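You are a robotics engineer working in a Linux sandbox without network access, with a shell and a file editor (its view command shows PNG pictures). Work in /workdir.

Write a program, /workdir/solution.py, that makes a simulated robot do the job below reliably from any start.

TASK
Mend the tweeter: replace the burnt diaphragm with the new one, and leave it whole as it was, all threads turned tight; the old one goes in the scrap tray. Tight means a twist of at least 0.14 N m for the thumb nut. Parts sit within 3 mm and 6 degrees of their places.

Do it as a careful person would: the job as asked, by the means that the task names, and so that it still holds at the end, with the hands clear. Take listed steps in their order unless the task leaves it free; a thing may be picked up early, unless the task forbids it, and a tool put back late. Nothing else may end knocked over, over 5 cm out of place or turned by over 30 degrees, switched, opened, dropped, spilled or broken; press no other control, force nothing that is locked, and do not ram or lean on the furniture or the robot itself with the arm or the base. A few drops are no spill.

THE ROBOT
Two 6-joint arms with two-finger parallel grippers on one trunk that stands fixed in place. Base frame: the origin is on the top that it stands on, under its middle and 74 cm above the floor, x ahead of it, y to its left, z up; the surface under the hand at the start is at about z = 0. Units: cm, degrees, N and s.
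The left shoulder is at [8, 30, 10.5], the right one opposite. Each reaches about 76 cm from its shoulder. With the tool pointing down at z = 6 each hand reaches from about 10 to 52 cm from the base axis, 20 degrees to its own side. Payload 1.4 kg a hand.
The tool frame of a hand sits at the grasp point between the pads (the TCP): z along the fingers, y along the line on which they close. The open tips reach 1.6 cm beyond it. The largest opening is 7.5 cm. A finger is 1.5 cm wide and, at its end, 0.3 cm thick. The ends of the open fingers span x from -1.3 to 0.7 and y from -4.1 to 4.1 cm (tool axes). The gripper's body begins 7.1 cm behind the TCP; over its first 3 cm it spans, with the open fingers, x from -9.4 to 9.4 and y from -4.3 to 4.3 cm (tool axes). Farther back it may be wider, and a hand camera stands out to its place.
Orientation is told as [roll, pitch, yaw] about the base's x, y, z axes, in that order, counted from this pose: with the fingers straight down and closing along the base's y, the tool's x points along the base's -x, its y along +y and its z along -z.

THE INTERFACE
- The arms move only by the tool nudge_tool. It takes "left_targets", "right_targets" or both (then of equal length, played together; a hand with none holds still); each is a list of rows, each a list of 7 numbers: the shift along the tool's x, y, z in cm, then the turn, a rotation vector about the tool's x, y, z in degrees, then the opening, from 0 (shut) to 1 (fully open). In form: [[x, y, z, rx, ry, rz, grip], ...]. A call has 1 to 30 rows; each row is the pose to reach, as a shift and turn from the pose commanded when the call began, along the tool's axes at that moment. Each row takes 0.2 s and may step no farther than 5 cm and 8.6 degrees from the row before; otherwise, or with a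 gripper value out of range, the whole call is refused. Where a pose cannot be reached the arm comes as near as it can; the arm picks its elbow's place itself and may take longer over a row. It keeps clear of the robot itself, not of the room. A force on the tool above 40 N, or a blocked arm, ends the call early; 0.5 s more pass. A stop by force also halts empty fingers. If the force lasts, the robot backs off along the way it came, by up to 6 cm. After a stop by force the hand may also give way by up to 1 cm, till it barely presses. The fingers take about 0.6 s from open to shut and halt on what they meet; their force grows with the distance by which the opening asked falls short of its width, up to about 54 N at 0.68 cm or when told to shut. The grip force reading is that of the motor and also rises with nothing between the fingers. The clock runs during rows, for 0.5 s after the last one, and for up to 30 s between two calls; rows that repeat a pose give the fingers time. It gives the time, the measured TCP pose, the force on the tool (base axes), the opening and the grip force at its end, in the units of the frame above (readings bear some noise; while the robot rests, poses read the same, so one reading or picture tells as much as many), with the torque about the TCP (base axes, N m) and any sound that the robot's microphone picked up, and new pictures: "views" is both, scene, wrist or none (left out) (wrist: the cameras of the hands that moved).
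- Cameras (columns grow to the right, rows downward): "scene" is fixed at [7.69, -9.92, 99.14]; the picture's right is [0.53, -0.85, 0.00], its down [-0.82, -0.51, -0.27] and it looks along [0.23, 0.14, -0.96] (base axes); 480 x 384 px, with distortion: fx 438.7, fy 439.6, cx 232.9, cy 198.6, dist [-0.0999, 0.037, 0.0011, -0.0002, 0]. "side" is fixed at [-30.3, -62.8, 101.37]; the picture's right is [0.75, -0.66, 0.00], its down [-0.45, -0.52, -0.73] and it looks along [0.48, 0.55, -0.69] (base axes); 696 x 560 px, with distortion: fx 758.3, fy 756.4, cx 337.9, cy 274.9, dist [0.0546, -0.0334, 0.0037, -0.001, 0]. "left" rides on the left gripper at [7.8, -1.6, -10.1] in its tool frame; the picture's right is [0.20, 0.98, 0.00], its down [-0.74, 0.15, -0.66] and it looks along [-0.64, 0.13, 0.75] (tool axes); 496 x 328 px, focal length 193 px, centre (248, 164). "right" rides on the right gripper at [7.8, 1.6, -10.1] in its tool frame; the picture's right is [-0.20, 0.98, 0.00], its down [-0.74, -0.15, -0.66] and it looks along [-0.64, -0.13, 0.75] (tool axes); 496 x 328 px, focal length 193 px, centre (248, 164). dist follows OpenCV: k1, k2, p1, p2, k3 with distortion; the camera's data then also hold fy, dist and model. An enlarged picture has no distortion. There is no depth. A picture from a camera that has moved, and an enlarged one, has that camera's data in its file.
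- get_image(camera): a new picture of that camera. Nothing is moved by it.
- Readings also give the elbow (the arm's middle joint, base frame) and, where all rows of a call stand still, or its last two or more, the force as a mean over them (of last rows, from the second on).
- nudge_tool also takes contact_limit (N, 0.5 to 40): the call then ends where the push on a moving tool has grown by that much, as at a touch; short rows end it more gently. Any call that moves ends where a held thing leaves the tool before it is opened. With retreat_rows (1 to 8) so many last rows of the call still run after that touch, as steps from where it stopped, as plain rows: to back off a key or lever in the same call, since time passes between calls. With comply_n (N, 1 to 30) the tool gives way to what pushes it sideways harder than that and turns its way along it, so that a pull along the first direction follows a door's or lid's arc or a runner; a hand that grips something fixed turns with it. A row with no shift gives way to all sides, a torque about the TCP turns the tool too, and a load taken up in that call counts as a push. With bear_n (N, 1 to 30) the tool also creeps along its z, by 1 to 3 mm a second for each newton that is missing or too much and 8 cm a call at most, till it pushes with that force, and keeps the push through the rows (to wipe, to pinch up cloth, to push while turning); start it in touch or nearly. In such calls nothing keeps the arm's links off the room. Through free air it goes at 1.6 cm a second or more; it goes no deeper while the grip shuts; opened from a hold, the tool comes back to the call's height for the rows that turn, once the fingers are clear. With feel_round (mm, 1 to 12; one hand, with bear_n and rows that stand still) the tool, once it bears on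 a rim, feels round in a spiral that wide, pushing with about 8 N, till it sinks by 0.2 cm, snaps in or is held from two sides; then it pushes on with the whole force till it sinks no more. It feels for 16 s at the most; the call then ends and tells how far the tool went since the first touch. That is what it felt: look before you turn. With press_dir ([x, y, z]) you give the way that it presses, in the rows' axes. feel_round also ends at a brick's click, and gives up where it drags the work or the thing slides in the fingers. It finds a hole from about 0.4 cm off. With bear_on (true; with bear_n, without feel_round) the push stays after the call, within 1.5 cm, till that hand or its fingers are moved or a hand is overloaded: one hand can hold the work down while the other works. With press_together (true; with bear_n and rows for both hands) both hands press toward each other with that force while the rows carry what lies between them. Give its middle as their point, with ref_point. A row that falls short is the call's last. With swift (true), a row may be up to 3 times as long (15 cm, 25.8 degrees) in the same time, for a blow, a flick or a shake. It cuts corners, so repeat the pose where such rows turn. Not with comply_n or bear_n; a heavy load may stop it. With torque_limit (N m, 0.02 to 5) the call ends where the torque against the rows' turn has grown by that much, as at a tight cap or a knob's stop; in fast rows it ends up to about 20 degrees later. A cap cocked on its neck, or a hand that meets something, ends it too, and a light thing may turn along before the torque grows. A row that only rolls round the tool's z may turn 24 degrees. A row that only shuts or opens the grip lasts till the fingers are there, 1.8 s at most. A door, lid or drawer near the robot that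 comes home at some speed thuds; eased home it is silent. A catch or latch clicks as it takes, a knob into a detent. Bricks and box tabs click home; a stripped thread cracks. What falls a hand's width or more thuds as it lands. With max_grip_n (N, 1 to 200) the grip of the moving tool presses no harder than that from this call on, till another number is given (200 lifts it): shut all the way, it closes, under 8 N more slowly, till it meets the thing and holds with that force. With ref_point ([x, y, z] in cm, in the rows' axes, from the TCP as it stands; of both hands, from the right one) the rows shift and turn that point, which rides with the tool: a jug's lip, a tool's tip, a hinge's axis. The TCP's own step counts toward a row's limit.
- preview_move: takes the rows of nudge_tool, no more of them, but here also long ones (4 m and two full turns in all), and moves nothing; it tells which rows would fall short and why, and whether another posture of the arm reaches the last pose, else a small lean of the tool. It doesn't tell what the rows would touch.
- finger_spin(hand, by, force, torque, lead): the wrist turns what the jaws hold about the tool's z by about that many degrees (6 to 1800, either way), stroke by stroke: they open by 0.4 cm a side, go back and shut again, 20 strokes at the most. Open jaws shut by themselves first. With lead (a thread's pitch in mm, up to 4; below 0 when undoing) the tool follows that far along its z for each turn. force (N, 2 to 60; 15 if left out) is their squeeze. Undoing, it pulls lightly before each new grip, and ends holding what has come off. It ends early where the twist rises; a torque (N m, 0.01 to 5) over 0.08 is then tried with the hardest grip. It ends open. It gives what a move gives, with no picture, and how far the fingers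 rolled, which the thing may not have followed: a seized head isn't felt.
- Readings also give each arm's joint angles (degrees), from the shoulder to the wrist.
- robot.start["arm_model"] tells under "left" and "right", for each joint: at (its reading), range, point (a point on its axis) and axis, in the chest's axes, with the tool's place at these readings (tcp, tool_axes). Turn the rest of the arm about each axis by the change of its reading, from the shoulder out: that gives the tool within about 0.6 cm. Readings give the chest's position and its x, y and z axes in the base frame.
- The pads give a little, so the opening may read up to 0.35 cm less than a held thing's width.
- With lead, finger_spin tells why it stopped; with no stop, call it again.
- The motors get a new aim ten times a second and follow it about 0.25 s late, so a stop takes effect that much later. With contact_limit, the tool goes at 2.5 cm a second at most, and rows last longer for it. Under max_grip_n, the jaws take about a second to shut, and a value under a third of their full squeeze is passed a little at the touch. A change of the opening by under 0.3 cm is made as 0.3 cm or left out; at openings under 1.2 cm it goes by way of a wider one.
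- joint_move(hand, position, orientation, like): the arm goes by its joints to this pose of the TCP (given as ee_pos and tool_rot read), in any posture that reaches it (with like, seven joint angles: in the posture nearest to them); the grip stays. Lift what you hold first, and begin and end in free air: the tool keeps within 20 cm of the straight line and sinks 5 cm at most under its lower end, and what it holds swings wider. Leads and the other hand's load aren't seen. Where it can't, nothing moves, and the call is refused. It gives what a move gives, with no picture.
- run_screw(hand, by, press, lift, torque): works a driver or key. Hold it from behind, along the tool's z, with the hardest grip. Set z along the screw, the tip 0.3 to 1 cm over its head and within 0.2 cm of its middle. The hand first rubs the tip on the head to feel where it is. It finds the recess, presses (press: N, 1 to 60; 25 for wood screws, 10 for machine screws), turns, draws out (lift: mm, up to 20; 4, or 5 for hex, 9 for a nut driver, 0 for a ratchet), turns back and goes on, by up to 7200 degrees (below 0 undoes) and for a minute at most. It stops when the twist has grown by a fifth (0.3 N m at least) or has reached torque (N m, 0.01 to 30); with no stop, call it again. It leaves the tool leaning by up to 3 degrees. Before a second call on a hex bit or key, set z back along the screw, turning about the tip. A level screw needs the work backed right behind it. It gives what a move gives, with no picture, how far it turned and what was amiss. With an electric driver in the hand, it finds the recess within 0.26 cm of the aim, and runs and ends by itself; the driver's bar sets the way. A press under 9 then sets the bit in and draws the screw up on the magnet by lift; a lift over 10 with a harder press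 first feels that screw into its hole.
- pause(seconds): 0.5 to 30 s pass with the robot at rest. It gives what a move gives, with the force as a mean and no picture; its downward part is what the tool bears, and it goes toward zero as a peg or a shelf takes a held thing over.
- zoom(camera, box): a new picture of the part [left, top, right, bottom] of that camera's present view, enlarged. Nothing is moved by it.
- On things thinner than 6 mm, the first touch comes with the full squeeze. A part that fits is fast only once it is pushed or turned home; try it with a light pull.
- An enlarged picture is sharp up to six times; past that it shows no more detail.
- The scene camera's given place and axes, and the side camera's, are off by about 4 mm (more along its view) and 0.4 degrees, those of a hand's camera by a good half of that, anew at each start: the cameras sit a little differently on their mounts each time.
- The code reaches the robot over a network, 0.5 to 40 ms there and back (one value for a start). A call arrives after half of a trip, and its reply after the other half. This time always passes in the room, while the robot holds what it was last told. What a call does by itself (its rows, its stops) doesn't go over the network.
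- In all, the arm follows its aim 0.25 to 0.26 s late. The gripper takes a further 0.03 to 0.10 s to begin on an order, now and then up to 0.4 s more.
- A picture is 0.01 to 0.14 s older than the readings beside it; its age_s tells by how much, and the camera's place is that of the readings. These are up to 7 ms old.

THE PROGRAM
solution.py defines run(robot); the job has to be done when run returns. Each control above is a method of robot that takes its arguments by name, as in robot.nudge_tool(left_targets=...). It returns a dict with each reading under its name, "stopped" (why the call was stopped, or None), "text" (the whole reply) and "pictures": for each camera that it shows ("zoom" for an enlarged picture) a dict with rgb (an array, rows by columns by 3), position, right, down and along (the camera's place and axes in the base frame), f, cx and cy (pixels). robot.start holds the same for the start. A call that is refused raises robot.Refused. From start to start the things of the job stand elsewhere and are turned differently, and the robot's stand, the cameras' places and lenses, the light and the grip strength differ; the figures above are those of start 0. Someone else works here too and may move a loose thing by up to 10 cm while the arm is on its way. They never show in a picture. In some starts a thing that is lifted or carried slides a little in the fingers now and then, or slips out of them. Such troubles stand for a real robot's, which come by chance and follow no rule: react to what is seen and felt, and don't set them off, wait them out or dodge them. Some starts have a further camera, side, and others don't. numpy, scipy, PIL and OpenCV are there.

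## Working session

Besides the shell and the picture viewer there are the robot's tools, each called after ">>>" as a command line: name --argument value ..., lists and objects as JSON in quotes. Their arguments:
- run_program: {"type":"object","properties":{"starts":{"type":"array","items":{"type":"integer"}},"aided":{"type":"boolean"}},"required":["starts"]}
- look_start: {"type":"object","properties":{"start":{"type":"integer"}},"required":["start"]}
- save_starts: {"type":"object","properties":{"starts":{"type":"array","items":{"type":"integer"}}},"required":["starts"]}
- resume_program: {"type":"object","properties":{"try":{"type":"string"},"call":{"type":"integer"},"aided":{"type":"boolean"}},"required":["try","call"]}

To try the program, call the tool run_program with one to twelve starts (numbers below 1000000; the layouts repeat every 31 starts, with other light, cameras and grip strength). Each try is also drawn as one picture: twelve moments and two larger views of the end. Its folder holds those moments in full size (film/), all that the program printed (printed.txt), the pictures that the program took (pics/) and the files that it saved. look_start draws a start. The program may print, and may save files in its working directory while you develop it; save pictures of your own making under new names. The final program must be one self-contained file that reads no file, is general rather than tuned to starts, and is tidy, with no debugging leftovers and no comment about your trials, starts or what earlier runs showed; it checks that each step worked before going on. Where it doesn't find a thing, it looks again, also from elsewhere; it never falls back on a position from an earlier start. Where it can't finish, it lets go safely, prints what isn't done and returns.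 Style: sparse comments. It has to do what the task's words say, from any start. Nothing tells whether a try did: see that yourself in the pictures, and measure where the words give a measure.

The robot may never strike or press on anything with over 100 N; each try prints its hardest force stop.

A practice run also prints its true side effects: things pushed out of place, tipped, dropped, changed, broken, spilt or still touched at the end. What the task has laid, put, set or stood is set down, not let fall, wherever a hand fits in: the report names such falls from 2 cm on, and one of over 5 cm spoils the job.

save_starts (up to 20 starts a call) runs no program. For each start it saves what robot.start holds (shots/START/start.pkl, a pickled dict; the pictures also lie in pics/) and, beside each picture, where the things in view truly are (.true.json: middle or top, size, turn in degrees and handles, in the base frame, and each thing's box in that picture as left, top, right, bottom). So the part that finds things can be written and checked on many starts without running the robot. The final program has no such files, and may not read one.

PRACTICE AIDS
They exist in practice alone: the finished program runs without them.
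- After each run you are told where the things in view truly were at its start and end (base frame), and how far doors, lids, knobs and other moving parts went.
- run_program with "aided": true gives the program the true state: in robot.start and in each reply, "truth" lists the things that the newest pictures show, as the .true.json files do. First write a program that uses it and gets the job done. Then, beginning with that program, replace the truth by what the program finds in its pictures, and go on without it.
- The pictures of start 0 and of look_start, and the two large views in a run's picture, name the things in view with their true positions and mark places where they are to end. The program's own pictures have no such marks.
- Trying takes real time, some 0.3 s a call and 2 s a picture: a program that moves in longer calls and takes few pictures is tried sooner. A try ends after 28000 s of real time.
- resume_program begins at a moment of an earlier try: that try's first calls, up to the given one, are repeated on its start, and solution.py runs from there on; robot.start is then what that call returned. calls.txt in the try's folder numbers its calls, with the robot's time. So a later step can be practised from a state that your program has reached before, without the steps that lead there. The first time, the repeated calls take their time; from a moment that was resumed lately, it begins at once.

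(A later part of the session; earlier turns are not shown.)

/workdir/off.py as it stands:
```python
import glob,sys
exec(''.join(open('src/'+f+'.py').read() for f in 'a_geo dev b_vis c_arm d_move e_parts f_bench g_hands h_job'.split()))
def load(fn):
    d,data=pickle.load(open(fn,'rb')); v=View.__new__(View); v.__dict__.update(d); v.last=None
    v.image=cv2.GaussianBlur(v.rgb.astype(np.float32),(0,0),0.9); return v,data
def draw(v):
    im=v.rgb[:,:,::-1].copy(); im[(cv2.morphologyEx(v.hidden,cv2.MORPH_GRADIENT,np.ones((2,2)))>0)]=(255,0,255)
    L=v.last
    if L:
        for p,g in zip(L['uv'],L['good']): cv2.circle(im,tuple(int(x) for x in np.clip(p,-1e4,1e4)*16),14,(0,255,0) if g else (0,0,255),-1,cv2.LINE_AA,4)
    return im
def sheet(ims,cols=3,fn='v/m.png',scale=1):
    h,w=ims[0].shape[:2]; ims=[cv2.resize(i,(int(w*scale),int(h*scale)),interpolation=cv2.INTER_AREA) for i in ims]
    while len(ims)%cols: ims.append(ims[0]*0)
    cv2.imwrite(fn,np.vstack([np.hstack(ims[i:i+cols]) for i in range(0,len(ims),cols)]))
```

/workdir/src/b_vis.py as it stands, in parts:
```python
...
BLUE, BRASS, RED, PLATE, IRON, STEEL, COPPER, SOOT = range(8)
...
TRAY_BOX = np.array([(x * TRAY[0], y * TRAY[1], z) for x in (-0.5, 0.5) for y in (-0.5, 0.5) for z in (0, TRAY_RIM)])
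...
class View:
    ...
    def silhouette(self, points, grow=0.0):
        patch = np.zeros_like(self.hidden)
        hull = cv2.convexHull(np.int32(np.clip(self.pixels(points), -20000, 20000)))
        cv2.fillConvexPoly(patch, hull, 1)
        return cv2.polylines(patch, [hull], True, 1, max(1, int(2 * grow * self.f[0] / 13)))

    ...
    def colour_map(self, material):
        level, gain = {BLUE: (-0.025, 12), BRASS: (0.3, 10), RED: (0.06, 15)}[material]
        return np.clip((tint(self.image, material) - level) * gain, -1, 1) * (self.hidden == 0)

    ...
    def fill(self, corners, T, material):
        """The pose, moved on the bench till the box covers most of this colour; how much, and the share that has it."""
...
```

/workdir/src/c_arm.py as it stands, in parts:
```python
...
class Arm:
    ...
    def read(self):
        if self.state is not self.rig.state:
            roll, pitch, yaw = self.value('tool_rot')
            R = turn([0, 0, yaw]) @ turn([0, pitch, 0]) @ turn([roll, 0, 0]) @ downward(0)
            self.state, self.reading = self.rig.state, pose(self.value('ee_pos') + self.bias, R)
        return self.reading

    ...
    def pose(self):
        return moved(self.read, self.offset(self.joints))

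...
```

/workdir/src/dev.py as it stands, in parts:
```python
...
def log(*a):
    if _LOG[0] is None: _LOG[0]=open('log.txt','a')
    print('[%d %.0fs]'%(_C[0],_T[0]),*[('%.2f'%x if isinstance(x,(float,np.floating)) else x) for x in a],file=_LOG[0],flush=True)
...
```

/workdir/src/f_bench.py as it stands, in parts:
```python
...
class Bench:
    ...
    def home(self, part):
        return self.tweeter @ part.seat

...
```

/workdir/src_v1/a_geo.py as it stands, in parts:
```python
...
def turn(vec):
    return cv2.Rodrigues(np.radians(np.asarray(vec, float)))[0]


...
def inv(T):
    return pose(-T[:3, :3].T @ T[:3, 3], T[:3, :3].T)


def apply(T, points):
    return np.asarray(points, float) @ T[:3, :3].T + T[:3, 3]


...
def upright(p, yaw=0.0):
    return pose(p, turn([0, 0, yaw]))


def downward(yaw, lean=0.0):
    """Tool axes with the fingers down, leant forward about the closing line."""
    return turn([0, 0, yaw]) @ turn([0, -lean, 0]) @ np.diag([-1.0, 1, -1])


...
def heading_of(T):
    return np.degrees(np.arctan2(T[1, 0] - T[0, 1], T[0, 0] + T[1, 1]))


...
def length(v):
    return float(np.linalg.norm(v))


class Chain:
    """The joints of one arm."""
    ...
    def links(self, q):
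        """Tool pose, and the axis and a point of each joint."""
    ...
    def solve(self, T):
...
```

>>> run_program --starts '[0,3,10,13,21,9,19,26]'

```text
start 0: the program ran to its end; ended at 1020 s after 639 calls; force stops 0; side effects: none; picture: runs/020_start0/film.png
truly, at the start (base frame, cm): new diaphragm middle [25.0, 18.8, 2.1], turned -33.0 degrees; back cover middle [32.0, 2.5, 8.5], turned -90.0 degrees; thumb nut middle [28.9, -1.5, 9.6], turned -90.0 degrees; thumb nut middle [35.8, 2.5, 9.6], turned -90.0 degrees; thumb nut middle [28.9, 6.5, 9.6], turned -90.0 degrees; scrap tray top [35.2, -19.0, 1.5], turned -93.0 degrees; scrap tray middle [35.2, -19.0, 2.4], turned -93.0 degrees; tweeter magnet middle [31.2, 2.5, 5.6], turned -90.0 degrees; tweeter leaflet middle [57.8, 5.0, 13.3], turned -90.0 degrees; brown job board middle [30.7, 2.5, 1.0], turned -90.0 degrees
truly, at the end (base frame, cm): new diaphragm middle [31.1, 2.5, 7.1], turned -5.0 degrees; back cover middle [32.0, 2.6, 8.5], turned -90.0 degrees; thumb nut middle [28.9, -1.5, 9.6], turned 157.0 degrees; thumb nut middle [35.8, 2.5, 9.6], turned -161.0 degrees; thumb nut middle [28.9, 6.5, 9.6], turned 109.0 degrees; burnt diaphragm middle [35.7, -19.2, 2.5], turned -87.0 degrees; scrap tray top [35.2, -19.0, 1.5], turned -93.0 degrees; valve carton middle [16.2, -90.8, 1.2], turned -10.0 degrees; scrap tray middle [35.2, -19.0, 2.4], turned -93.0 degrees
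The tweeter is mended.

start 3: the program ran to its end; ended at 920 s after 565 calls; force stops 0; side effects: none; picture: runs/020_start3/film.png
truly, at the start (base frame, cm): new diaphragm middle [26.1, 14.7, 2.1], turned -71.0 degrees; back cover middle [32.0, 2.5, 8.5], turned -90.0 degrees; thumb nut middle [28.9, -1.5, 9.6], turned -90.0 degrees; thumb nut middle [35.8, 2.5, 9.6], turned -90.0 degrees; thumb nut middle [28.9, 6.5, 9.6], turned -90.0 degrees; scrap tray top [35.2, -19.0, 1.5], turned -93.0 degrees; scrap tray middle [35.2, -19.0, 2.4], turned -93.0 degrees; tweeter magnet middle [31.2, 2.5, 5.6], turned -90.0 degrees; brown job board middle [30.7, 2.5, 1.0], turned -90.0 degrees; tweeter leaflet middle [57.0, 1.0, 13.3], turned -91.0 degrees
truly, at the end (base frame, cm): new diaphragm middle [31.2, 2.5, 7.1], turned -82.0 degrees; back cover middle [32.1, 2.5, 8.5], turned -90.0 degrees; thumb nut middle [28.9, -1.5, 9.6], turned -80.0 degrees; thumb nut middle [35.8, 2.5, 9.6], turned -160.0 degrees; thumb nut middle [28.9, 6.5, 9.6], turned -164.0 degrees; burnt diaphragm middle [35.8, -18.9, 2.5], turned -77.0 degrees; scrap tray top [35.2, -19.0, 1.5], turned -93.0 degrees; valve carton middle [16.2, -90.8, 1.2], turned -10.0 degrees; scrap tray middle [35.2, -19.0, 2.4], turned -93.0 degrees
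The tweeter is mended.

start 10: the program ran to its end; ended at 420 s after 207 calls; force stops 0; side effects: none; picture: runs/020_start10/film.png
truly, at the start (base frame, cm): new diaphragm middle [33.4, 5.6, 2.1], turned -32.0 degrees; back cover middle [37.0, -7.5, 8.5], turned -90.0 degrees; thumb nut middle [33.9, -11.5, 9.6], turned -90.0 degrees; thumb nut middle [40.8, -7.5, 9.6], turned -90.0 degrees; thumb nut middle [33.9, -3.5, 9.6], turned -90.0 degrees; scrap tray top [37.1, -20.9, 1.5], turned 4.0 degrees; scrap tray middle [37.1, -20.9, 2.4], turned 4.0 degrees; tweeter magnet middle [36.2, -7.5, 5.6], turned -90.0 degrees; brown job board middle [35.7, -7.5, 1.0], turned -90.0 degrees; tweeter leaflet middle [61.4, -6.8, 13.3], turned -90.0 degrees
truly, at the end (base frame, cm): new diaphragm middle [33.4, 5.6, 2.1], turned -32.0 degrees; back cover middle [37.0, -7.6, 8.5], turned -90.0 degrees; thumb nut middle [26.1, -14.9, 1.8], turned -41.0 degrees; thumb nut middle [40.0, 2.4, 1.8], turned -174.0 degrees; thumb nut middle [27.7, -1.1, 1.8], turned -126.0 degrees; burnt diaphragm middle [36.2, -7.5, 7.1], turned -90.0 degrees; scrap tray top [37.1, -20.9, 1.5], turned 4.0 degrees; scrap tray middle [37.1, -20.9, 2.4], turned 4.0 degrees
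there is no room to put the back cover down
there is no room to put the back cover down
there is no room to put the back cover down
there is no room to put the back cover down
there is no room to put the back cover down
there is no room to put the back cover down
there is no room to put the back cover down
there is no room to put the back cover down
there is no room to put the back cover down
there is no room to put the back cover down
there is no room to put the back cover down
there is no room to put the back cover down
there is no room to put the back cover down
there is no room to put the back cover down
Not done: the burnt diaphragm is not in the scrap tray; the new diaphragm is not in place; the back cover is not in place; the thumb nut 1 is not tight; the thumb nut 2 is not tight; the thumb nut 3 is not tight

start 13: the program ran to its end; ended at 932 s after 609 calls; force stops 1, the hardest at 40 N; side effects: none; picture: runs/020_start13/film.png
truly, at the start (base frame, cm): new diaphragm middle [40.1, 39.7, 2.1], turned 12.0 degrees; back cover middle [32.0, 12.5, 8.5], turned -90.0 degrees; thumb nut middle [28.9, 8.5, 9.6], turned -90.0 degrees; thumb nut middle [35.8, 12.5, 9.6], turned -90.0 degrees; thumb nut middle [28.9, 16.5, 9.6], turned -90.0 degrees; scrap tray top [35.2, -9.0, 1.5], turned -93.0 degrees; tweeter magnet middle [31.2, 12.5, 5.6], turned -90.0 degrees; brown job board middle [30.7, 12.5, 1.0], turned -90.0 degrees; tweeter leaflet middle [57.9, 13.1, 13.3], turned -90.0 degrees; scrap tray middle [35.2, -9.0, 2.4], turned -93.0 degrees
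truly, at the end (base frame, cm): new diaphragm middle [31.2, 12.5, 7.1], turned 11.0 degrees; back cover middle [32.1, 12.5, 8.5], turned -90.0 degrees; thumb nut middle [28.9, 8.5, 9.6], turned 168.0 degrees; thumb nut middle [35.8, 12.5, 9.6], turned 167.0 degrees; thumb nut middle [29.0, 16.5, 9.6], turned -148.0 degrees; burnt diaphragm middle [35.6, -8.8, 2.5], turned -122.0 degrees; scrap tray top [35.2, -9.0, 1.5], turned -93.0 degrees; valve carton middle [16.2, -80.8, 1.2], turned -10.0 degrees; brown mailer left inner wall middle [4.7, -90.7, 0.2], turned to -0.0 degrees (shut 90.0, open 0.0); brown mailer left wall top middle [4.7, -93.8, 0.2], turned to -0.0 degrees (shut 90.0, open 0.0); brown mailer left lid wing middle [20.7, -99.0, 0.2], turned to 0.0 degrees (shut 90.0, open 0.0); brown mailer left back ear middle [12.6, -98.1, 0.2], turned to 0.0 degrees (shut 90.0, open 0.0)
truly, parts that move: brown mailer left lid wing turns from 90 (shut) to 0 (open) degrees: 0 at the start, 0 to 0 on the way, 0 at the end; brown mailer left back ear turns from 90 (shut) to 0 (open) degrees: 0 at the start, 0 to 0 on the way, 0 at the end; brown mailer left inner wall turns from 90 (shut) to 0 (open) degrees: -0 at the start, -0 to -0 on the way, -0 at the end; brown mailer left wall top turns from 90 (shut) to 0 (open) degrees: -0 at the start, -0 to -0 on the way, -0 at the end
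the hand cannot reach into the scrap tray
The tweeter is mended.

start 21: the program ran to its end; ended at 902 s after 577 calls; force stops 0; side effects: none; picture: runs/020_start21/film.png
truly, at the start (base frame, cm): new diaphragm middle [33.7, 14.3, 2.1], turned 143.0 degrees; back cover middle [32.0, 2.5, 8.5], turned -90.0 degrees; thumb nut middle [28.9, -1.5, 9.6], turned -90.0 degrees; thumb nut middle [35.8, 2.5, 9.6], turned -90.0 degrees; thumb nut middle [28.9, 6.5, 9.6], turned -90.0 degrees; scrap tray top [35.2, -19.0, 1.5], turned -93.0 degrees; scrap tray middle [35.2, -19.0, 2.4], turned -93.0 degrees; tweeter magnet middle [31.2, 2.5, 5.6], turned -90.0 degrees; brown job board middle [30.7, 2.5, 1.0], turned -90.0 degrees; tweeter leaflet middle [56.5, 3.0, 13.3], turned -91.0 degrees
truly, at the end (base frame, cm): new diaphragm middle [31.2, 2.6, 7.1], turned 155.0 degrees; back cover middle [32.0, 2.6, 8.5], turned -90.0 degrees; thumb nut middle [28.9, -1.4, 9.6], turned -158.0 degrees; thumb nut middle [35.8, 2.5, 9.6], turned 141.0 degrees; thumb nut middle [28.9, 6.5, 9.6], turned -163.0 degrees; burnt diaphragm middle [35.8, -18.7, 2.5], turned -77.0 degrees; scrap tray top [35.2, -19.0, 1.5], turned -93.0 degrees; valve carton middle [16.2, -90.8, 1.2], turned -10.0 degrees; scrap tray middle [35.2, -19.0, 2.4], turned -93.0 degrees
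The tweeter is mended.

start 9: the program ran to its end; ended at 887 s after 572 calls; force stops 0; side effects: none; picture: runs/020_start9/film.png
truly, at the start (base frame, cm): new diaphragm middle [25.1, 17.0, 2.1], turned -34.0 degrees; back cover middle [32.0, 2.5, 8.5], turned -90.0 degrees; thumb nut middle [28.9, -1.5, 9.6], turned -90.0 degrees; thumb nut middle [35.8, 2.5, 9.6], turned -90.0 degrees; thumb nut middle [28.9, 6.5, 9.6], turned -90.0 degrees; scrap tray top [35.2, -19.0, 1.5], turned -93.0 degrees; scrap tray middle [35.2, -19.0, 2.4], turned -93.0 degrees; tweeter magnet middle [31.2, 2.5, 5.6], turned -90.0 degrees; brown job board middle [30.7, 2.5, 1.0], turned -90.0 degrees; tweeter leaflet middle [57.0, -0.3, 13.3], turned -88.0 degrees
truly, at the end (base frame, cm): new diaphragm middle [31.2, 2.6, 7.1], turned -3.0 degrees; back cover middle [32.1, 2.5, 8.5], turned -90.0 degrees; thumb nut middle [28.9, -1.5, 9.6], turned -160.0 degrees; thumb nut middle [35.8, 2.5, 9.6], turned -171.0 degrees; thumb nut middle [28.9, 6.5, 9.6], turned -153.0 degrees; burnt diaphragm middle [35.6, -19.0, 2.5], turned -92.0 degrees; scrap tray top [35.2, -19.0, 1.5], turned -93.0 degrees; valve carton middle [16.2, -90.8, 1.2], turned -10.0 degrees; scrap tray middle [35.2, -19.0, 2.4], turned -93.0 degrees
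The tweeter is mended.

start 19: the program ran to its end; ended at 964 s after 598 calls; force stops 0; side effects: none; picture: runs/020_start19/film.png
truly, at the start (base frame, cm): new diaphragm middle [43.0, 38.2, 2.1], turned 134.0 degrees; back cover middle [37.0, 12.5, 8.5], turned -90.0 degrees; thumb nut middle [33.9, 8.5, 9.6], turned -90.0 degrees; thumb nut middle [40.8, 12.5, 9.6], turned -90.0 degrees; thumb nut middle [33.9, 16.5, 9.6], turned -90.0 degrees; scrap tray top [40.2, -9.0, 1.5], turned -93.0 degrees; tweeter magnet middle [36.2, 12.5, 5.6], turned -90.0 degrees; brown job board middle [35.7, 12.5, 1.0], turned -90.0 degrees; scrap tray middle [40.2, -9.0, 2.4], turned -93.0 degrees; tweeter leaflet middle [61.4, 13.0, 13.3], turned -89.0 degrees
truly, at the end (base frame, cm): new diaphragm middle [36.3, 12.4, 7.1], turned 110.0 degrees; back cover middle [37.1, 12.5, 8.5], turned -90.0 degrees; thumb nut middle [33.9, 8.5, 9.6], turned -152.0 degrees; thumb nut middle [40.8, 12.5, 9.6], turned -148.0 degrees; thumb nut middle [33.9, 16.5, 9.6], turned -147.0 degrees; burnt diaphragm middle [41.8, -9.2, 2.5], turned -98.0 degrees; scrap tray top [40.2, -9.0, 1.5], turned -93.0 degrees; valve carton middle [21.2, -80.8, 1.2], turned -10.0 degrees; brown mailer left inner wall middle [9.7, -90.7, 0.2], turned to -0.0 degrees (shut 90.0, open 0.0); brown mailer left wall top middle [9.7, -93.8, 0.2], turned to -0.0 degrees (shut 90.0, open 0.0); brown mailer left back ear middle [17.6, -98.1, 0.2], turned to 0.0 degrees (shut 90.0, open 0.0); brown mailer left lid wing middle [25.7, -99.0, 0.2], turned to 0.0 degrees (shut 90.0, open 0.0); brown mailer left outer wall middle [9.7, -97.0, 0.2], turned to -0.0 degrees (shut 90.0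, open 0.0)
truly, parts that move: brown mailer left inner wall turns from 90 (shut) to 0 (open) degrees: -0 at the start, -0 to -0 on the way, -0 at the end; brown mailer left lid wing turns from 90 (shut) to 0 (open) degrees: 0 at the start, 0 to 0 on the way, 0 at the end; brown mailer left outer wall turns from 90 (shut) to 0 (open) degrees: -0 at the start, -0 to -0 on the way, -0 at the end; brown mailer left back ear turns from 90 (shut) to 0 (open) degrees: 0 at the start, 0 to 0 on the way, 0 at the end; brown mailer left wall top turns from 90 (shut) to 0 (open) degrees: -0 at the start, -0 to -0 on the way, -0 at the end
the hand cannot reach into the scrap tray
the new diaphragm is not where it was
The tweeter is mended.

start 26: the program ran to its end; ended at 970 s after 615 calls; force stops 0; side effects: none; picture: runs/020_start26/film.png
truly, at the start (base frame, cm): new diaphragm middle [32.1, 26.2, 2.2], turned 167.0 degrees; back cover middle [32.0, 2.5, 8.5], turned -90.0 degrees; thumb nut middle [28.9, -1.5, 9.6], turned -90.0 degrees; thumb nut middle [35.8, 2.5, 9.6], turned -90.0 degrees; thumb nut middle [28.9, 6.5, 9.6], turned -90.0 degrees; scrap tray top [35.2, -19.0, 1.5], turned -93.0 degrees; scrap tray middle [35.2, -19.0, 2.4], turned -93.0 degrees; tweeter magnet middle [31.2, 2.5, 5.6], turned -90.0 degrees; brown job board middle [30.7, 2.5, 1.0], turned -90.0 degrees; tweeter leaflet middle [57.2, 1.6, 13.3], turned -92.0 degrees
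truly, at the end (base frame, cm): new diaphragm middle [31.2, 2.6, 7.1], turned 175.0 degrees; back cover middle [32.0, 2.5, 8.5], turned -91.0 degrees; thumb nut middle [28.9, -1.4, 9.6], turned -176.0 degrees; thumb nut middle [35.8, 2.5, 9.6], turned -63.0 degrees; thumb nut middle [28.9, 6.5, 9.6], turned -162.0 degrees; burnt diaphragm middle [35.7, -19.0, 2.5], turned -77.0 degrees; scrap tray top [35.2, -19.0, 1.5], turned -93.0 degrees; valve carton middle [16.2, -90.8, 1.2], turned -10.0 degrees; scrap tray middle [35.2, -19.0, 2.4], turned -93.0 degrees
the thumb nut 1 is not where it was
The tweeter is mended.
```

```bash
cd /workdir; for k in 10 13 19 26 0; do echo "== $k"; grep '\] R \(plan\|spot\|TROUBLE\|board\|tray\|find\)' runs/020_start$k/log.txt | cut -c1-95 | uniq -f2 | head -34 | sed 's/ s[0-9]*_.*//; s/\] R//' | tr '\n' ';' ; echo; done
```

```text
== 10
[9 6s board 13.46 870.62;[16 14s board 13.46 905.88;[22 26s board 13.46 1301.44;[25 31s tray 0.82 [ 38.5  -20.75   1.1 ] -179.40;[29 36s find new diaphragm 0.99 [34.05  6.35  2.51] 0.56;[70 137s spot thumb nut 3 [-10.04  -7.25   1.1 ] 0.00 5.84 6;[119 241s spot thumb nut 2 [-8.79  6.5   1.1 ] 0.00 6.08 3;[169 348s spot thumb nut 1 [ 3.71 10.25  1.1 ] 0.00 5.37 14;[180 366s plan back cover right 10 0.00;[190 379s TROUBLE there is no room to put the back cover down;
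== 13
[9 6s board 13.27 1357.44;[14 15s board 13.27 1370.62;[20 27s board 13.27 1437.62;[23 31s tray 0.94 [35.   -9.75  1.1 ] 86.60;[27 35s find new diaphragm 1.00 [39.55 39.93  2.41] 0.99;[66 123s spot thumb nut 2 [ 2.52 10.44  1.1 ] 0.00 6.16 1;[113 227s spot thumb nut 3 [-8.73 -7.06  1.1 ] 0.00 6.46 7;[161 333s spot thumb nut 1 [8.77 7.94 1.1 ] 0.00 6.10 5;[174 353s plan back cover left 10 0.00;[186 365s spot back cover [-7.48 10.44  1.2 ] 0.00 6.22 0;[197 380s plan burnt diaphragm left 10 37.50;[214 399s tray 0.98 [ 36.7  -10.75   1.1 ] 88.20;[214 399s TROUBLE the hand cannot reach into the scrap tray;[216 401s spot burnt diaphragm [ -4.98 -20.81   1.7 ] 0.00 6.23 0;[218 404s spot burnt diaphragm [ -8.73 -18.31   1.7 ] 0.00 6.86 0;[228 415s plan burnt diaphragm left 15 0.00;[240 430s tray 0.99 [ 37.7  -11.35   1.1 ] 88.20;[242 431s tray 0.99 [ 35.9  -10.35   1.1 ] 86.60;[244 432s tray 0.93 [34.4  -9.35  1.1 ] 90.60;[246 433s tray 0.95 [35.1  -9.55  1.1 ] 89.00;[255 444s plan new diaphragm left 10 -15.00;[295 480s plan back cover left 10 37.50;[339 514s plan thumb nut 1 left 15 0.00;[412 632s plan thumb nut 2 left 10 0.00;[490 756s plan thumb nut 3 left 10 0.00;[609 932s tray 0.75 [35.   -9.75  1.1 ] 86.60;
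== 19
[9 6s board 13.43 899.88;[14 15s board 13.43 915.38;[20 27s board 13.43 1319.12;[23 32s tray 0.66 [39.  -7.   1.1] 42.00;[27 36s find new diaphragm 1.00 [43.18 39.7   2.36] 0.74;[65 125s spot thumb nut 2 [ 2.68 11.39  1.1 ] 0.00 6.86 1;[111 230s spot thumb nut 3 [-8.57 -7.36  1.1 ] 0.00 6.30 7;[158 336s spot thumb nut 1 [6.43 8.89 1.1 ] 0.00 5.80 6;[169 352s plan back cover left 10 0.00;[179 364s spot back cover [-7.32 10.14  1.2 ] 0.00 6.73 0;[190 379s plan burnt diaphragm left 10 30.00;[202 394s tray 0.93 [42.  -8.5  1.1] 88.40;[202 394s TROUBLE the hand cannot reach into the scrap tray;[204 397s spot burnt diaphragm [ -6.07 -21.11   1.7 ] 0.00 6.36 0;[214 409s plan burnt diaphragm left 20 7.50;[226 424s tray 0.86 [43.  -8.8  1.1] 88.40;[228 426s tray 0.71 [40.9 -8.   1.1] 86.00;[230 427s tray 0.88 [42.1 -8.5  1.1] 86.80;[232 428s tray 0.89 [42.8 -8.5  1.1] 88.40;[240 439s plan new diaphragm left 10 0.00;[246 450s TROUBLE the new diaphragm is not where it was;[250 453s find new diaphragm 0.00 [47.61 38.1   2.48] 0.00;[255 460s find new diaphragm 1.00 [33.85 39.65  2.46] 0.96;[257 461s plan new diaphragm left 10 0.00;[292 491s plan back cover left 10 -7.50;[326 519s plan thumb nut 1 left 10 -22.50;[398 644s plan thumb nut 2 left 10 0.00;[472 772s plan thumb nut 3 left 10 0.00;[592 953s tray 0.56 [39.05 -7.25  1.1 ] 43.20;[596 959s tray 0.72 [42.   -9.25  1.1 ] 81.00;
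== 26
[9 6s board 13.28 958.12;[14 12s board 13.28 1339.31;[20 23s board 13.28 1352.88;[23 28s tray 0.69 [ 35.5  -19.25   1.1 ] 88.40;[29 36s find new diaphragm 1.00 [31.96 26.1   2.58] 1.75;[66 123s spot thumb nut 2 [ 2.28 11.05  1.1 ] 0.00 6.50 1;[115 232s spot thumb nut 3 [-7.72 -7.7   1.1 ] 0.00 5.86 5;[171 346s spot thumb nut 1 [8.53 7.3  1.1 ] 0.00 5.90 8;[181 362s plan back cover left 10 7.50;[192 374s spot back cover [-7.72  9.8   1.2 ] 0.00 6.85 0;[203 389s plan burnt diaphragm right 10 -52.50;[220 415s tray 0.94 [ 35.7  -18.95   1.1 ] 88.40;[229 428s plan new diaphragm left 10 0.00;[266 463s plan back cover left 10 0.00;[305 495s plan thumb nut 1 left 15 -22.50;[310 504s TROUBLE the thumb nut 1 is not where it was;[314 508s find thumb nut 1 0.28 [41.89  4.98  2.34] 69.51;[320 519s find thumb nut 1 0.91 [41.75  3.32  1.93] 3.17;[322 521s plan thumb nut 1 left 10 -45.00;[412 662s plan thumb nut 2 left 10 7.50;[486 786s plan thumb nut 3 left 10 7.50;[615 970s tray 0.74 [ 35.45 -19.2    1.1 ] 87.40;
== 0
[9 6s board 13.40 1395.75;[14 13s board 13.40 1412.62;[20 24s board 13.40 1428.44;[24 29s tray 0.97 [ 35.8  -19.75   1.1 ] 86.60;[28 35s find new diaphragm 1.00 [25.59 18.34  2.78] 1.39;[68 124s spot thumb nut 2 [-8.35  7.88  1.1 ] 0.00 5.57 11;[119 245s spot thumb nut 3 [ 7.9  -8.37  1.1 ] 0.00 5.21 16;[175 372s spot thumb nut 1 [9.15 6.63 1.1 ] 0.00 5.97 3;[185 387s plan back cover left 10 7.50;[196 398s spot back cover [-8.35 -9.62  1.2 ] 0.00 6.86 0;[207 413s plan burnt diaphragm right 10 -52.50;[223 442s tray 0.97 [ 35.5  -20.05   1.1 ] 88.20;[232 454s plan new diaphragm left 10 0.00;[273 495s plan back cover left 10 0.00;[314 530s plan thumb nut 1 left 10 -30.00;[404 673s plan thumb nut 2 left 20 0.00;[483 800s plan thumb nut 3 right 10 15.00;[639 1020s tray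 0.74 [ 36.   -19.55   1.1 ] 87.00;
```

```bash
cd /workdir && grep -n -B6 -A3 'force on the tool\|above 40\|exceeded' runs/020_start13/log.txt | cut -c1-230 | head -24; grep -c 'push' runs/020_start*/log.txt
```

```text
284-[212 395s] R inhand burnt diaphragm 0.87 [-0.03 -0.13  0.07 -0.06  0.42  0.  ] s047_held
285-[212 395s] travel left 14 [34.82 -9.63  9.81] 14.08
286-[213 399s]     . nudge_ l 13>[ -2.09 -21.52   2.61   6.88   1.34  31.95   0.  ]  p [ 35.07 -11.89  10.69] [ -6.1 -17.9 -29. ] F [-2.9, 3.4, -3.3] Tz 0.02 gap 5.58 16.50 q 78.20 23.60  
287-[214 399s] R tray 0.98 [ 36.7  -10.75   1.1 ] 88.20 s048_tray
288-[214 399s] R TROUBLE the hand cannot reach into the scrap tray
289-[215 400s]     . nudge_ l 3>[-0.49 -0.16 -1.51  0.    0.    0.    0.  ]  p [ 37.13 -14.73  12.41] [-10.1 -25.6 -27.5] F [-6.0, 10.1, -8.3] Tz 0.00 gap 5.58 16.40 q 74.60 23.60  left hand out of reach, approached as far as the 
290:[216 401s]     . pause r  {'seconds': 0.5} p [ 22.56 -57.7   15.03] [  0.  -16.2 -58.1] F [0.6, 1.4, 0.4] Tz -0.01 gap 7.50 0.10 q 65.90 -1.00 stopped (left hand): the force on the tool passed its limit at 40 N (the readings a
291-[216 401s] R checkpoint s 216
292-[216 401s] R spot burnt diaphragm [ -4.98 -20.81   1.7 ] 0.00 6.23 0
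293-[216 401s] travel left 10 [25.8  -8.9   7.91] 8.29
runs/020_start0/log.txt:0
runs/020_start10/log.txt:0
runs/020_start13/log.txt:0
runs/020_start19/log.txt:0
runs/020_start21/log.txt:0
runs/020_start26/log.txt:0
runs/020_start3/log.txt:0
runs/020_start9/log.txt:0
```

```bash
cd /workdir && cat > t.py <<'E'
from off import *
ims=[]
for f in sorted(glob.glob('runs/020_start13/*_tray.pkl'))[1:5]+sorted(glob.glob('runs/020_start19/*_tray.pkl'))[3:4]:
    v,(T,)=load(f); im=draw(v); s=v.silhouette(apply(inv(v.pose)@T,TRAY_BOX))
    im[cv2.morphologyEx(s,cv2.MORPH_GRADIENT,np.ones((2,2)))>0]=(0,255,0)
    c=v.colour_map(BRASS); im[cv2.morphologyEx(np.uint8(c>0),cv2.MORPH_GRADIENT,np.ones((2,2)))>0]=(255,0,0); ims.append(im)
b=cv2.imread('runs/020_start10/bare.png')[::-1,::-1]; ims.append(b)
sheet(ims,3,scale=.85)
E
python3 t.py
```

```text
(no output)
```

View /workdir/v/m.png

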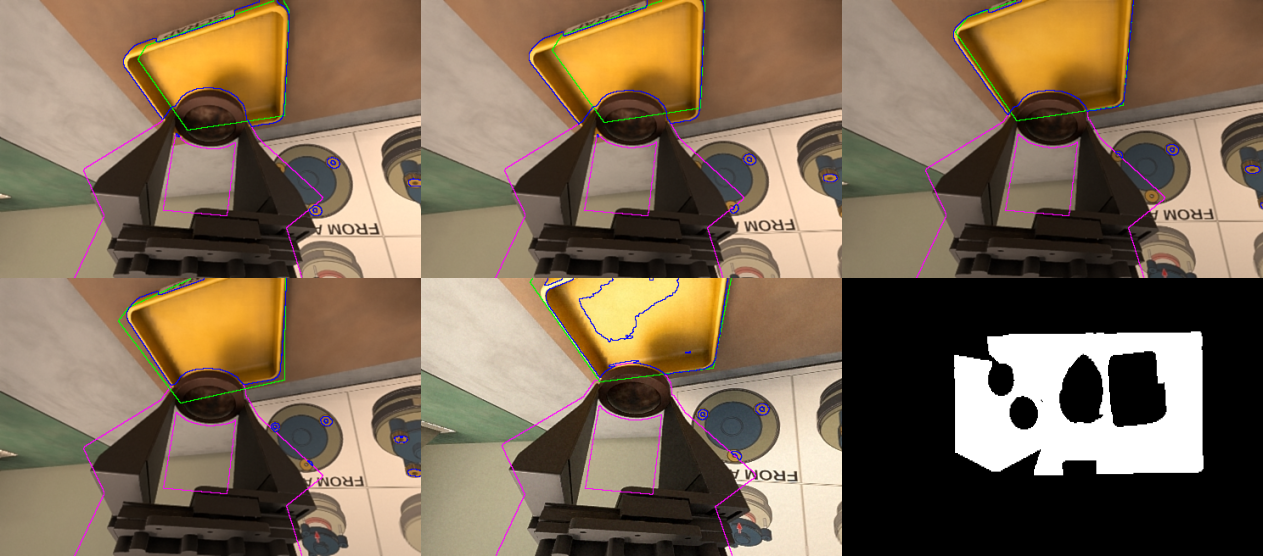

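```bash
cd /workdir && sed -n '/^\[238 /,/^\[252 /p' runs/020_start13/log.txt | cut -c1-260; grep -c 'out of reach' runs/020_start*/log.txt
```

```text
[238 427s] R inhand burnt diaphragm 0.93 [-0.04 -0.09  0.07 -0.42  0.12  0.  ] s056_held
[238 427s] travel left 11 [ 36.37 -10.56   9.78] 10.11
[239 430s]     . nudge_ l 10>[-11.06  11.48  -1.57 -10.31  -0.61 -33.98   0.  ]  p [ 36.36 -12.04  11.31] [ -5.3 -20.8 -28.1] F [-4.3, 5.3, -1.7] Tz 0.00 gap 5.56 16.00 q 77.40 23.60  stops so far: 1, the hardest at 40 N
[240 430s] R tray 0.99 [ 37.7  -11.35   1.1 ] 88.20 s057_tray
[240 430s] travel left 2 [ 37.37 -11.16   9.78] 10.40
[241 431s]     . nudge_ l 1>[-0.1   0.31  0.66 -0.11 -0.26 -0.62  0.  ]  p [ 36.42 -11.44  10.19] [ -4.4 -19.  -28. ] F [-3.6, 4.6, -1.7] Tz 0.00 gap 5.56 16.60 q 77.40 23.70  stops so far: 1, the hardest at 40 N
[242 431s] R tray 0.99 [ 35.9  -10.35   1.1 ] 86.60 s058_tray
[242 431s] travel left 2 [ 35.57 -10.15   9.78] 9.78
[243 432s]     . nudge_ l 1>[ 1.29 -0.39 -0.83  0.04  0.75  0.79  0.  ]  p [ 34.69 -10.7   10.28] [ -3.7 -17.3 -28.8] F [4.2, -5.1, 1.6] Tz -0.01 gap 5.56 16.40 q 75.40 24.10  stops so far: 1, the hardest at 40 N
[244 432s] R tray 0.93 [34.4  -9.35  1.1 ] 90.60 s059_tray
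[244 432s] travel left 2 [34.05 -9.19  9.78] 9.78
[245 433s]     . nudge_ l 1>[ 1.23 -0.16 -0.66 -1.11 -0.91 -6.53  0.  ]  p [ 33.46 -10.35  10.88] [ -5.  -18.  -21.7] F [3.5, -4.0, 1.6] Tz -0.02 gap 5.56 16.60 q 71.20 31.60  stops so far: 1, the hardest at 40 N
[246 433s] R tray 0.95 [35.1  -9.55  1.1 ] 89.00 s060_tray
[247 433s] R inhand burnt diaphragm 1.00 [-0.03  0.02 -0.04  0.13  0.22 -0.  ] s061_held
[248 436s]     . nudge_ l 3>[1.02 0.78 5.26 1.9  0.54 6.81 0.  ] {'contact_limit': 18} p [ 34.13 -10.12   5.6 ] [ -4.5 -18.1 -28.8] F [3.9, -5.7, 0.4] Tz 0.04 gap 5.56 16.00 q 57.80 24.00  stops so far: 1, the hardest at 40 N
[249 437s]     . nudge_ l 1>[-0.12 -0.15  0.16 -0.22 -0.43  0.32  0.  ] {'contact_limit': 18} p [ 34.2  -10.43   5.5 ] [ -4.4 -18.6 -29.2] F [0.9, -0.1, 0.7] Tz 0.02 gap 5.56 16.50 q 57.40 23.80  stops so far: 1, the hardest at 40 N
[250 439s]     . nudge_ l 8>[0. 0. 0. 0. 0. 0. 0.] {'bear_n': 3, 'press_dir': [0.2550675786305935, -0.0015295635664114347, 0.9669220189688631]} p [ 34.21 -10.55   4.8 ] [ -4.5 -18.6 -29.3] F [3.0, -3.6, 5.2] Tz 0.02 gap 5.56 16.30 q 55.90 23.80  left_mean forc
[250 439s] R down burnt diaphragm [ 0.02 -0.21  0.19 -0.29  0.12 -0.32]
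[251 441s]     . nudge_ l 8>[0. 0. 0. 0. 0. 0. 0.] {'bear_n': 4, 'press_dir': [0.2550675786249642, 0.00015803519388283958, 0.9669232158549484]} p [ 34.21 -10.55   4.8 ] [ -4.5 -18.7 -29.3] F [2.3, -2.9, 4.9] Tz 0.01 gap 5.56 16.50 q 55.80 23.80  left_mean forc
[251 441s] R down burnt diaphragm [ 0.02 -0.21  0.18 -0.34  0.04 -0.32]
[252 442s]     . nudge_ l 2>[0.   0.   0.   0.   0.   0.   0.92]  p [ 34.2  -10.52   4.71] [ -4.5 -18.6 -29.2] F [1.3, -0.5, 1.8] Tz 0.00 gap 6.87 0.00 q 55.60 23.80  left_mean force: [1.27, -1.66, 1.84] | right_mean force: [0.12, 0.18, -0.17] | stops so far: 
runs/020_start0/log.txt:1
runs/020_start10/log.txt:0
runs/020_start13/log.txt:1
runs/020_start19/log.txt:1
runs/020_start21/log.txt:0
runs/020_start26/log.txt:0
runs/020_start3/log.txt:0
runs/020_start9/log.txt:1
```

```bash
cd /workdir && cat > t.py <<'E'
from off import *
for f in sorted(glob.glob('runs/020_start13/*_tray.pkl'))[1:6]:
    v,(T,)=load(f); c=v.colour_map(BRASS)
    ins=lambda T:c[v.silhouette(apply(inv(v.pose)@T,TRAY_BOX))>v.hidden]
    print(f[-14:],T[:2,3],ins(T).sum(),len(ins(T)),(c>0).sum(),v.pose[:3,3],v.pose[:3,2])
    for G in (upright([35,-9.75,1.1],87),upright([33,-9,1.1],87),T):
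        R,a,b=v.fill(TRAY_BOX,G,BRASS); print('    ',ins(G).sum(),R[:2,3],round(heading_of(R)),ins(R).sum())
E
python3 t.py
```

```text
/s048_tray.pkl [ 36.7  -10.75] 15060.583 15590 17894 [26.47 -6.91 17.64] [ 0.75 -0.32 -0.58]
     9169.774 [ 36.7  -10.75] 89 15052.833
     5731.1978 [ 36.7 -10.8] 89 15087.115
     15060.583 [ 36.7  -10.75] 88 15060.583
/s057_tray.pkl [ 37.7  -11.35] 16153.531 16693 20269 [27.3  -7.16 17.64] [ 0.78 -0.32 -0.53]
     8753.338 [ 37.7  -11.45] 88 16202.705
     6829.4624 [ 37.8 -11.5] 89 16233.681
     16153.531 [ 37.7  -11.35] 88 16153.531
/s058_tray.pkl [ 35.9  -10.35] 20390.012 20853 21790 [27.46 -6.84 16.92] [ 0.78 -0.3  -0.56]
     17777.357 [ 36.   -10.55] 85 20413.102
     15040.733 [ 36.  -10.5] 85 20364.309
     20390.012 [ 35.9  -10.35] 87 20390.012
/s059_tray.pkl [34.4  -9.35] 16685.812 19579 18741 [25.92 -6.12 17.37] [ 0.76 -0.29 -0.58]
     15809.615 [34.5  -9.45] 88 16718.14
     14825.975 [34.7 -9.5] 87 16864.188
     16685.812 [34.4  -9.35] 91 16685.812
/s060_tray.pkl [35.1  -9.55] 13984.5625 15529 15497 [24.22 -6.7  17.73] [ 0.8  -0.21 -0.56]
     13943.866 [35.   -9.55] 87 13966.309
     9115.934 [35.2 -9.7] 87 13993.049
     13984.5625 [35.1  -9.55] 89 13984.5625
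```

```bash
cd /workdir && cat > summ.py <<'E'
import sys,glob,re,numpy as np
def vec(l): return np.array(re.findall(r'\[([-\d. e+]+)\]',l)[-1].split(),float)
for d in sorted(glob.glob(f'runs/{sys.argv[1]}_start*'),key=lambda d:int(d.split('start')[1])):
    L=[l.rstrip() for l in open(d+'/log.txt')]; R=[l.split('] R ')[1] for l in L if '] R ' in l]
    g=lambda k:[r for r in R if r.startswith(k)]
    sh=lambda k:[float(re.search(r' (\d\.\d\d) ',r).group(1)) for r in g(k)] or [9]
    st=''.join(str(len([r for r in g('stroke') if f'nut {k}' in r]))+',' for k in (1,2,3))
    sc=' '.join(''.join(('r' if 'True' in r else 's').upper() if 'torque' in r else ('r' if 'True' in r else 's') for r in g('screw') if f'nut {k}' in r).replace('r'*8,'8') for k in (1,2,3))
    slow=[abs(round(float(r.split()[5]))%360-360*(round(float(r.split()[5]))%360>180)) for r in g('screw') if 'False' in r]
    F=max(np.linalg.norm(eval(re.search(r' F (\[.*?\])',l).group(1))) for l in L if ' F [' in l)
    print(d.split('start')[1],'sight %.2f exam %.2f inh %.2f(%d)'%(min(sh('sight')),min(sh('exam')),min(sh('inhand')),sum(s<.6 for s in sh('inhand'))),'str',st,'enter',len(g('enter')),'felt',len(g('felt')),'seated',len(g('seated')),sc,slow,'F %.0f'%F,'sits',np.max([np.abs(vec(r)) for r in g('sits')] or [[0]],0),'reach',sum('out of reach' in l for l in L),'push',sum('the push' in l or 'contact' in l.split('gap')[-1] for l in L),[r[8:] for r in g('TROUBLE')][:4] if len(sys.argv)>2 else len(g('TROUBLE')))
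E
python3 summ.py 020; grep -h 'out of reach' runs/020_start{0,9}/log.txt | cut -c1-330
```

```text
0 sight 0.74 exam 0.81 inh 0.74(0) str 12,10,10, enter 6 felt 0 seated 5 8rrrRSS 8rRSS 8rrRSS [16, 2, 15, 16, 3, 16] F 17 sits [0.07 0.1  0.56] reach 1 push 0 0
3 sight 0.74 exam 0.67 inh 0.78(0) str 11,10,10, enter 5 felt 0 seated 5 8rrRSS 8rRSS 8rRSS [9, 4, 6, 4, 4, 2] F 15 sits [0.07 0.11 0.59] reach 0 push 0 0
9 sight 0.74 exam 0.70 inh 0.61(0) str 11,10,10, enter 5 felt 0 seated 5 8rrRSS 8rRSS 8rRSS [10, 3, 3, 8, 1, 1] F 16 sits [0.07 0.1  0.58] reach 1 push 0 0
10 sight 0.80 exam 0.85 inh 0.80(0) str 11,10,10, enter 0 felt 0 seated 0    [] F 21 sits [0] reach 0 push 0 14
13 sight 0.75 exam 0.69 inh 0.09(1) str 10,10,10, enter 5 felt 0 seated 5 8rRSS 8rRSS 8rRSS [5, 11, 34, 4, 3, 2] F 19 sits [0.07 0.14 0.57] reach 1 push 0 1
19 sight 0.74 exam 0.00 inh 0.79(0) str 10,10,10, enter 5 felt 0 seated 5 8rRSS 8rRSS 8rRSS [10, 10, 4, 10, 11, 4] F 16 sits [0.11 0.12 0.59] reach 1 push 0 2
21 sight 0.75 exam 0.78 inh 0.59(1) str 10,10,10, enter 5 felt 0 seated 5 8rrRSS 8rRSS 8rRSS [17, 3, 5, 18, 3, 1] F 17 sits [0.06 0.1  0.6 ] reach 0 push 0 0
26 sight 0.77 exam 0.00 inh 0.66(0) str 13,10,11, enter 5 felt 0 seated 5 8rrrrRSS 8rRSS 8rrRSS [16, 3, 4, 5, 3, 1] F 16 sits [0.06 0.11 0.57] reach 0 push 0 1
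[122 258s]     . nudge_ l 12>[-1.72  3.07  6.37  3.8   2.31 33.39  0.  ]  p [35.96 -3.27 13.48] [  1.7 -10.2 -90.2] F [0.6, -1.2, 0.7] Tz 0.03 gap 1.89 26.90 q 87.70 -40.00  left hand out of reach, approached as far as the arm can: row 2 (row 2: joint 4 at its end (1 is at the shoulder); short by 0.6 cm and 4.0 degrees)
[166 332s]     . nudge_ l 1>[-0.06 -0.01 -0.29  0.    0.    0.    0.  ]  p [35.89  2.02 12.66] [ -1.5 -11.3  64.7] F [0.6, 0.2, -1.5] Tz 0.03 gap 1.80 30.40 q 87.30 106.60  left hand out of reach, approached as far as the arm can: row 1 (row 1: joint 4 at its end (1 is at the shoulder); short by 0.4 cm and 0.0 degrees)
```

```bash
cd /workdir && grep -h 'out of reach' runs/020_start{13,19}/log.txt | cut -c100-420; grep -h '^\[216 ' runs/020_start13/log.txt | head -1| cut -c130-500; grep -h -B1 -A2 'inhand.* 0.09' runs/020_start13/log.txt | cut -c1-140; grep -h 'R enter\|R above' runs/020_start0/log.txt | cut -c1-130; python3 - <<'E'
import sys; sys.argv=['']
exec(open('off.py').read())
s=pickle.load(open('shots/13/start.pkl','rb')); c=Chain(s,'left'); print(c.limits.T)
for p,r in (([35.07,-11.89,10.69],[-6.1,-17.9,-29.]),([35.07,-11.89,12.3],[-6.1,-17.9,-29.]),([37.13,-14.73,12.41],[-10.1,-25.6,-27.5]),([36.36,-12.04,11.31],[-5.3,-20.8,-28.1]),([36.42,-11.44,10.19],[-4.4,-19.,-28.])):
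    R=turn([0,0,r[2]])@turn([0,r[1],0])@turn([r[0],0,0])@downward(0); print(c.solve(pose(p,R)))
E
```

```text
-10.1 -25.6 -27.5] F [-6.0, 10.1, -8.3] Tz 0.00 gap 5.58 16.40 q 74.60 23.60  left hand out of reach, approached as far as the arm can: row 3 (row 3: joint 4 at its end (1 is at the shoulder); short by 0.7 cm and 0.0 degrees)
 -0.1 -21.5 -47.2] F [1.6, -1.9, -2.4] Tz -0.01 gap 5.57 15.90 q 82.90 3.50  left hand out of reach, approached as far as the arm can: row 3 (row 3: joint 4 at its end (1 is at the shoulder); short by 0.4 cm and 0.0 degrees)
q 65.90 -1.00 stopped (left hand): the force on the tool passed its limit at 40 N (the readings are from after the stop); the commanded pose is now the measured one left_mean force: [-15.52, 21.35, -15.98] | right_mean force: [0.25, -0.24, 0.56] | stops so far: 1, the hardest at 40 N | stopped (left hand): the force on the tool passed its limit at 40 N (the readings ar
[164 341s] R bare 0 241 241 s033_bare
[165 341s] R inhand thumb nut 1 0.09 [ 0.07  0.12  0.15 -1.94 -1.91 -0.02] s034_held
[166 341s] R inhand thumb nut 1 0.80 [-0.    0.   -0.42 -0.61 -1.41 -1.42] s035_held
[167 343s]     . nudge_ l 2>[ 0.76 -0.06  3.09  0.71  1.15 -1.1   0.  ] {'contact_limit': 18} p [39.88 19.8   4.97] [  2.4 -14.2 -60.2] F [-
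--
[220 406s] R bare 0 244 421 s050_bare
[221 406s] R inhand burnt diaphragm 0.93 [-0.    0.    0.    0.09  0.05  0.  ] s051_held
[222 408s]     . nudge_ l 2>[ 0.89  0.18  3.3   0.41 -0.05  0.12  0.  ] {'contact_limit': 18} p [21.11 -7.38  5.  ] [ -3.1 -15.5 -64.4] F [-
[223 410s]     . nudge_ l 8>[0. 0. 0. 0. 0. 0. 0.] {'bear_n': 3, 'press_dir': [0.18115042634844641, 0.009286301193113562, 0.983411555577789]
--
[421 646s]     . nudge_ l 3>[-0.39 -0.06 -1.45  0.    0.    0.    0.  ]  p [33.66 21.99  4.95] [ -2.5 -15.  -14.4] F [0.2, 0.3, -1.3] Tz -0.
[422 646s] R inhand thumb nut 2 0.85 [ 0.02 -0.01  0.09 -0.55  0.56  0.  ] s118_held
[422 646s] travel left 9 [28.53 15.91 15.93] 15.93
[423 648s]     . nudge_ l 8>[  0.35  -8.27 -11.59   3.68   0.16  15.55   0.  ]  p [28.45 15.35 16.45] [ -2.  -15.5 -30.2] F [0.1, -0.3, -1.1
[262 487s] R above new diaphragm [ 0.    0.02  0.23 -0.01  0.25  0.02]
[265 489s] R enter new diaphragm [-0.1  -0.   -0.56  0.25  0.43 -0.1 ] [ 1.9 -1.4  3.4]
[300 519s] R above back cover [-0.02  0.02  0.24 -0.12  0.25  0.07]
[303 521s] R enter back cover [-0.05  0.01 -0.57  0.08  0.1  -0.05] [ 3.4 -2.9 -1.2]
[345 556s] R above thumb nut 1 [ 0.02  0.03  0.25 -0.21 -0.03  0.11]
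[348 558s] R enter thumb nut 1 [-0.07 -0.03 -0.48  0.99  1.39  0.05] [ 0.8 -2.2 -0.3]
[435 702s] R above thumb nut 2 [ 0.02  0.05  0.24 -0.12  0.02  0.2 ]
[438 703s] R enter thumb nut 2 [-0.13 -0.   -0.53 -0.26  0.79  0.37] [0.3 0.9 2.5]
[516 837s] R above thumb nut 3 [-0.01 -0.03  0.22  0.02  0.06 -0.37]
[519 838s] R enter thumb nut 3 [ 0.08  0.06  0.03 -1.38  1.12 -0.41] [ 1.5  2.6 11.3]
[535 848s] R above thumb nut 3 [ 0.04  0.05  0.27  0.11  0.1  -0.09]
[538 849s] R enter thumb nut 3 [-0.12 -0.11 -0.45 -0.06  0.78 -0.15] [ 1.3  0.4 -0.1]
[[-148.  -88.    2.  -88.    2. -118.]
 [ 173.  118.  175.   88.  178.  118.]]
[53.81 53.88 29.66 77.6  91.7  23.66]
None
[53.82 57.34 20.82 74.44 91.68 23.69]
[53.42 54.61 27.11 77.12 93.76 23.73]
[52.96 54.67 29.35 76.81 93.75 23.68]
```

```bash
cd /workdir && python3 - <<'E'
exec(open('off.py').read())
s=pickle.load(open('shots/13/start.pkl','rb')); c=Chain(s,'left')
d=[]
for e in (5,10,13,16,20,25,30,35,40,45,50,60,75):
    q=c.home.copy(); q[2]=e; T,a,p=c.links(q); n=a[1]; v=p[3]-p[1]; v-=n*(v@n); d.append((e,round(length(v),2)))
print(d)
E
```

```text
[(5, 51.48), (10, 51.6), (13, 51.63), (16, 51.62), (20, 51.55), (25, 51.38), (30, 51.11), (35, 50.75), (40, 50.28), (45, 49.72), (50, 49.07), (60, 47.49), (75, 44.43)]
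```

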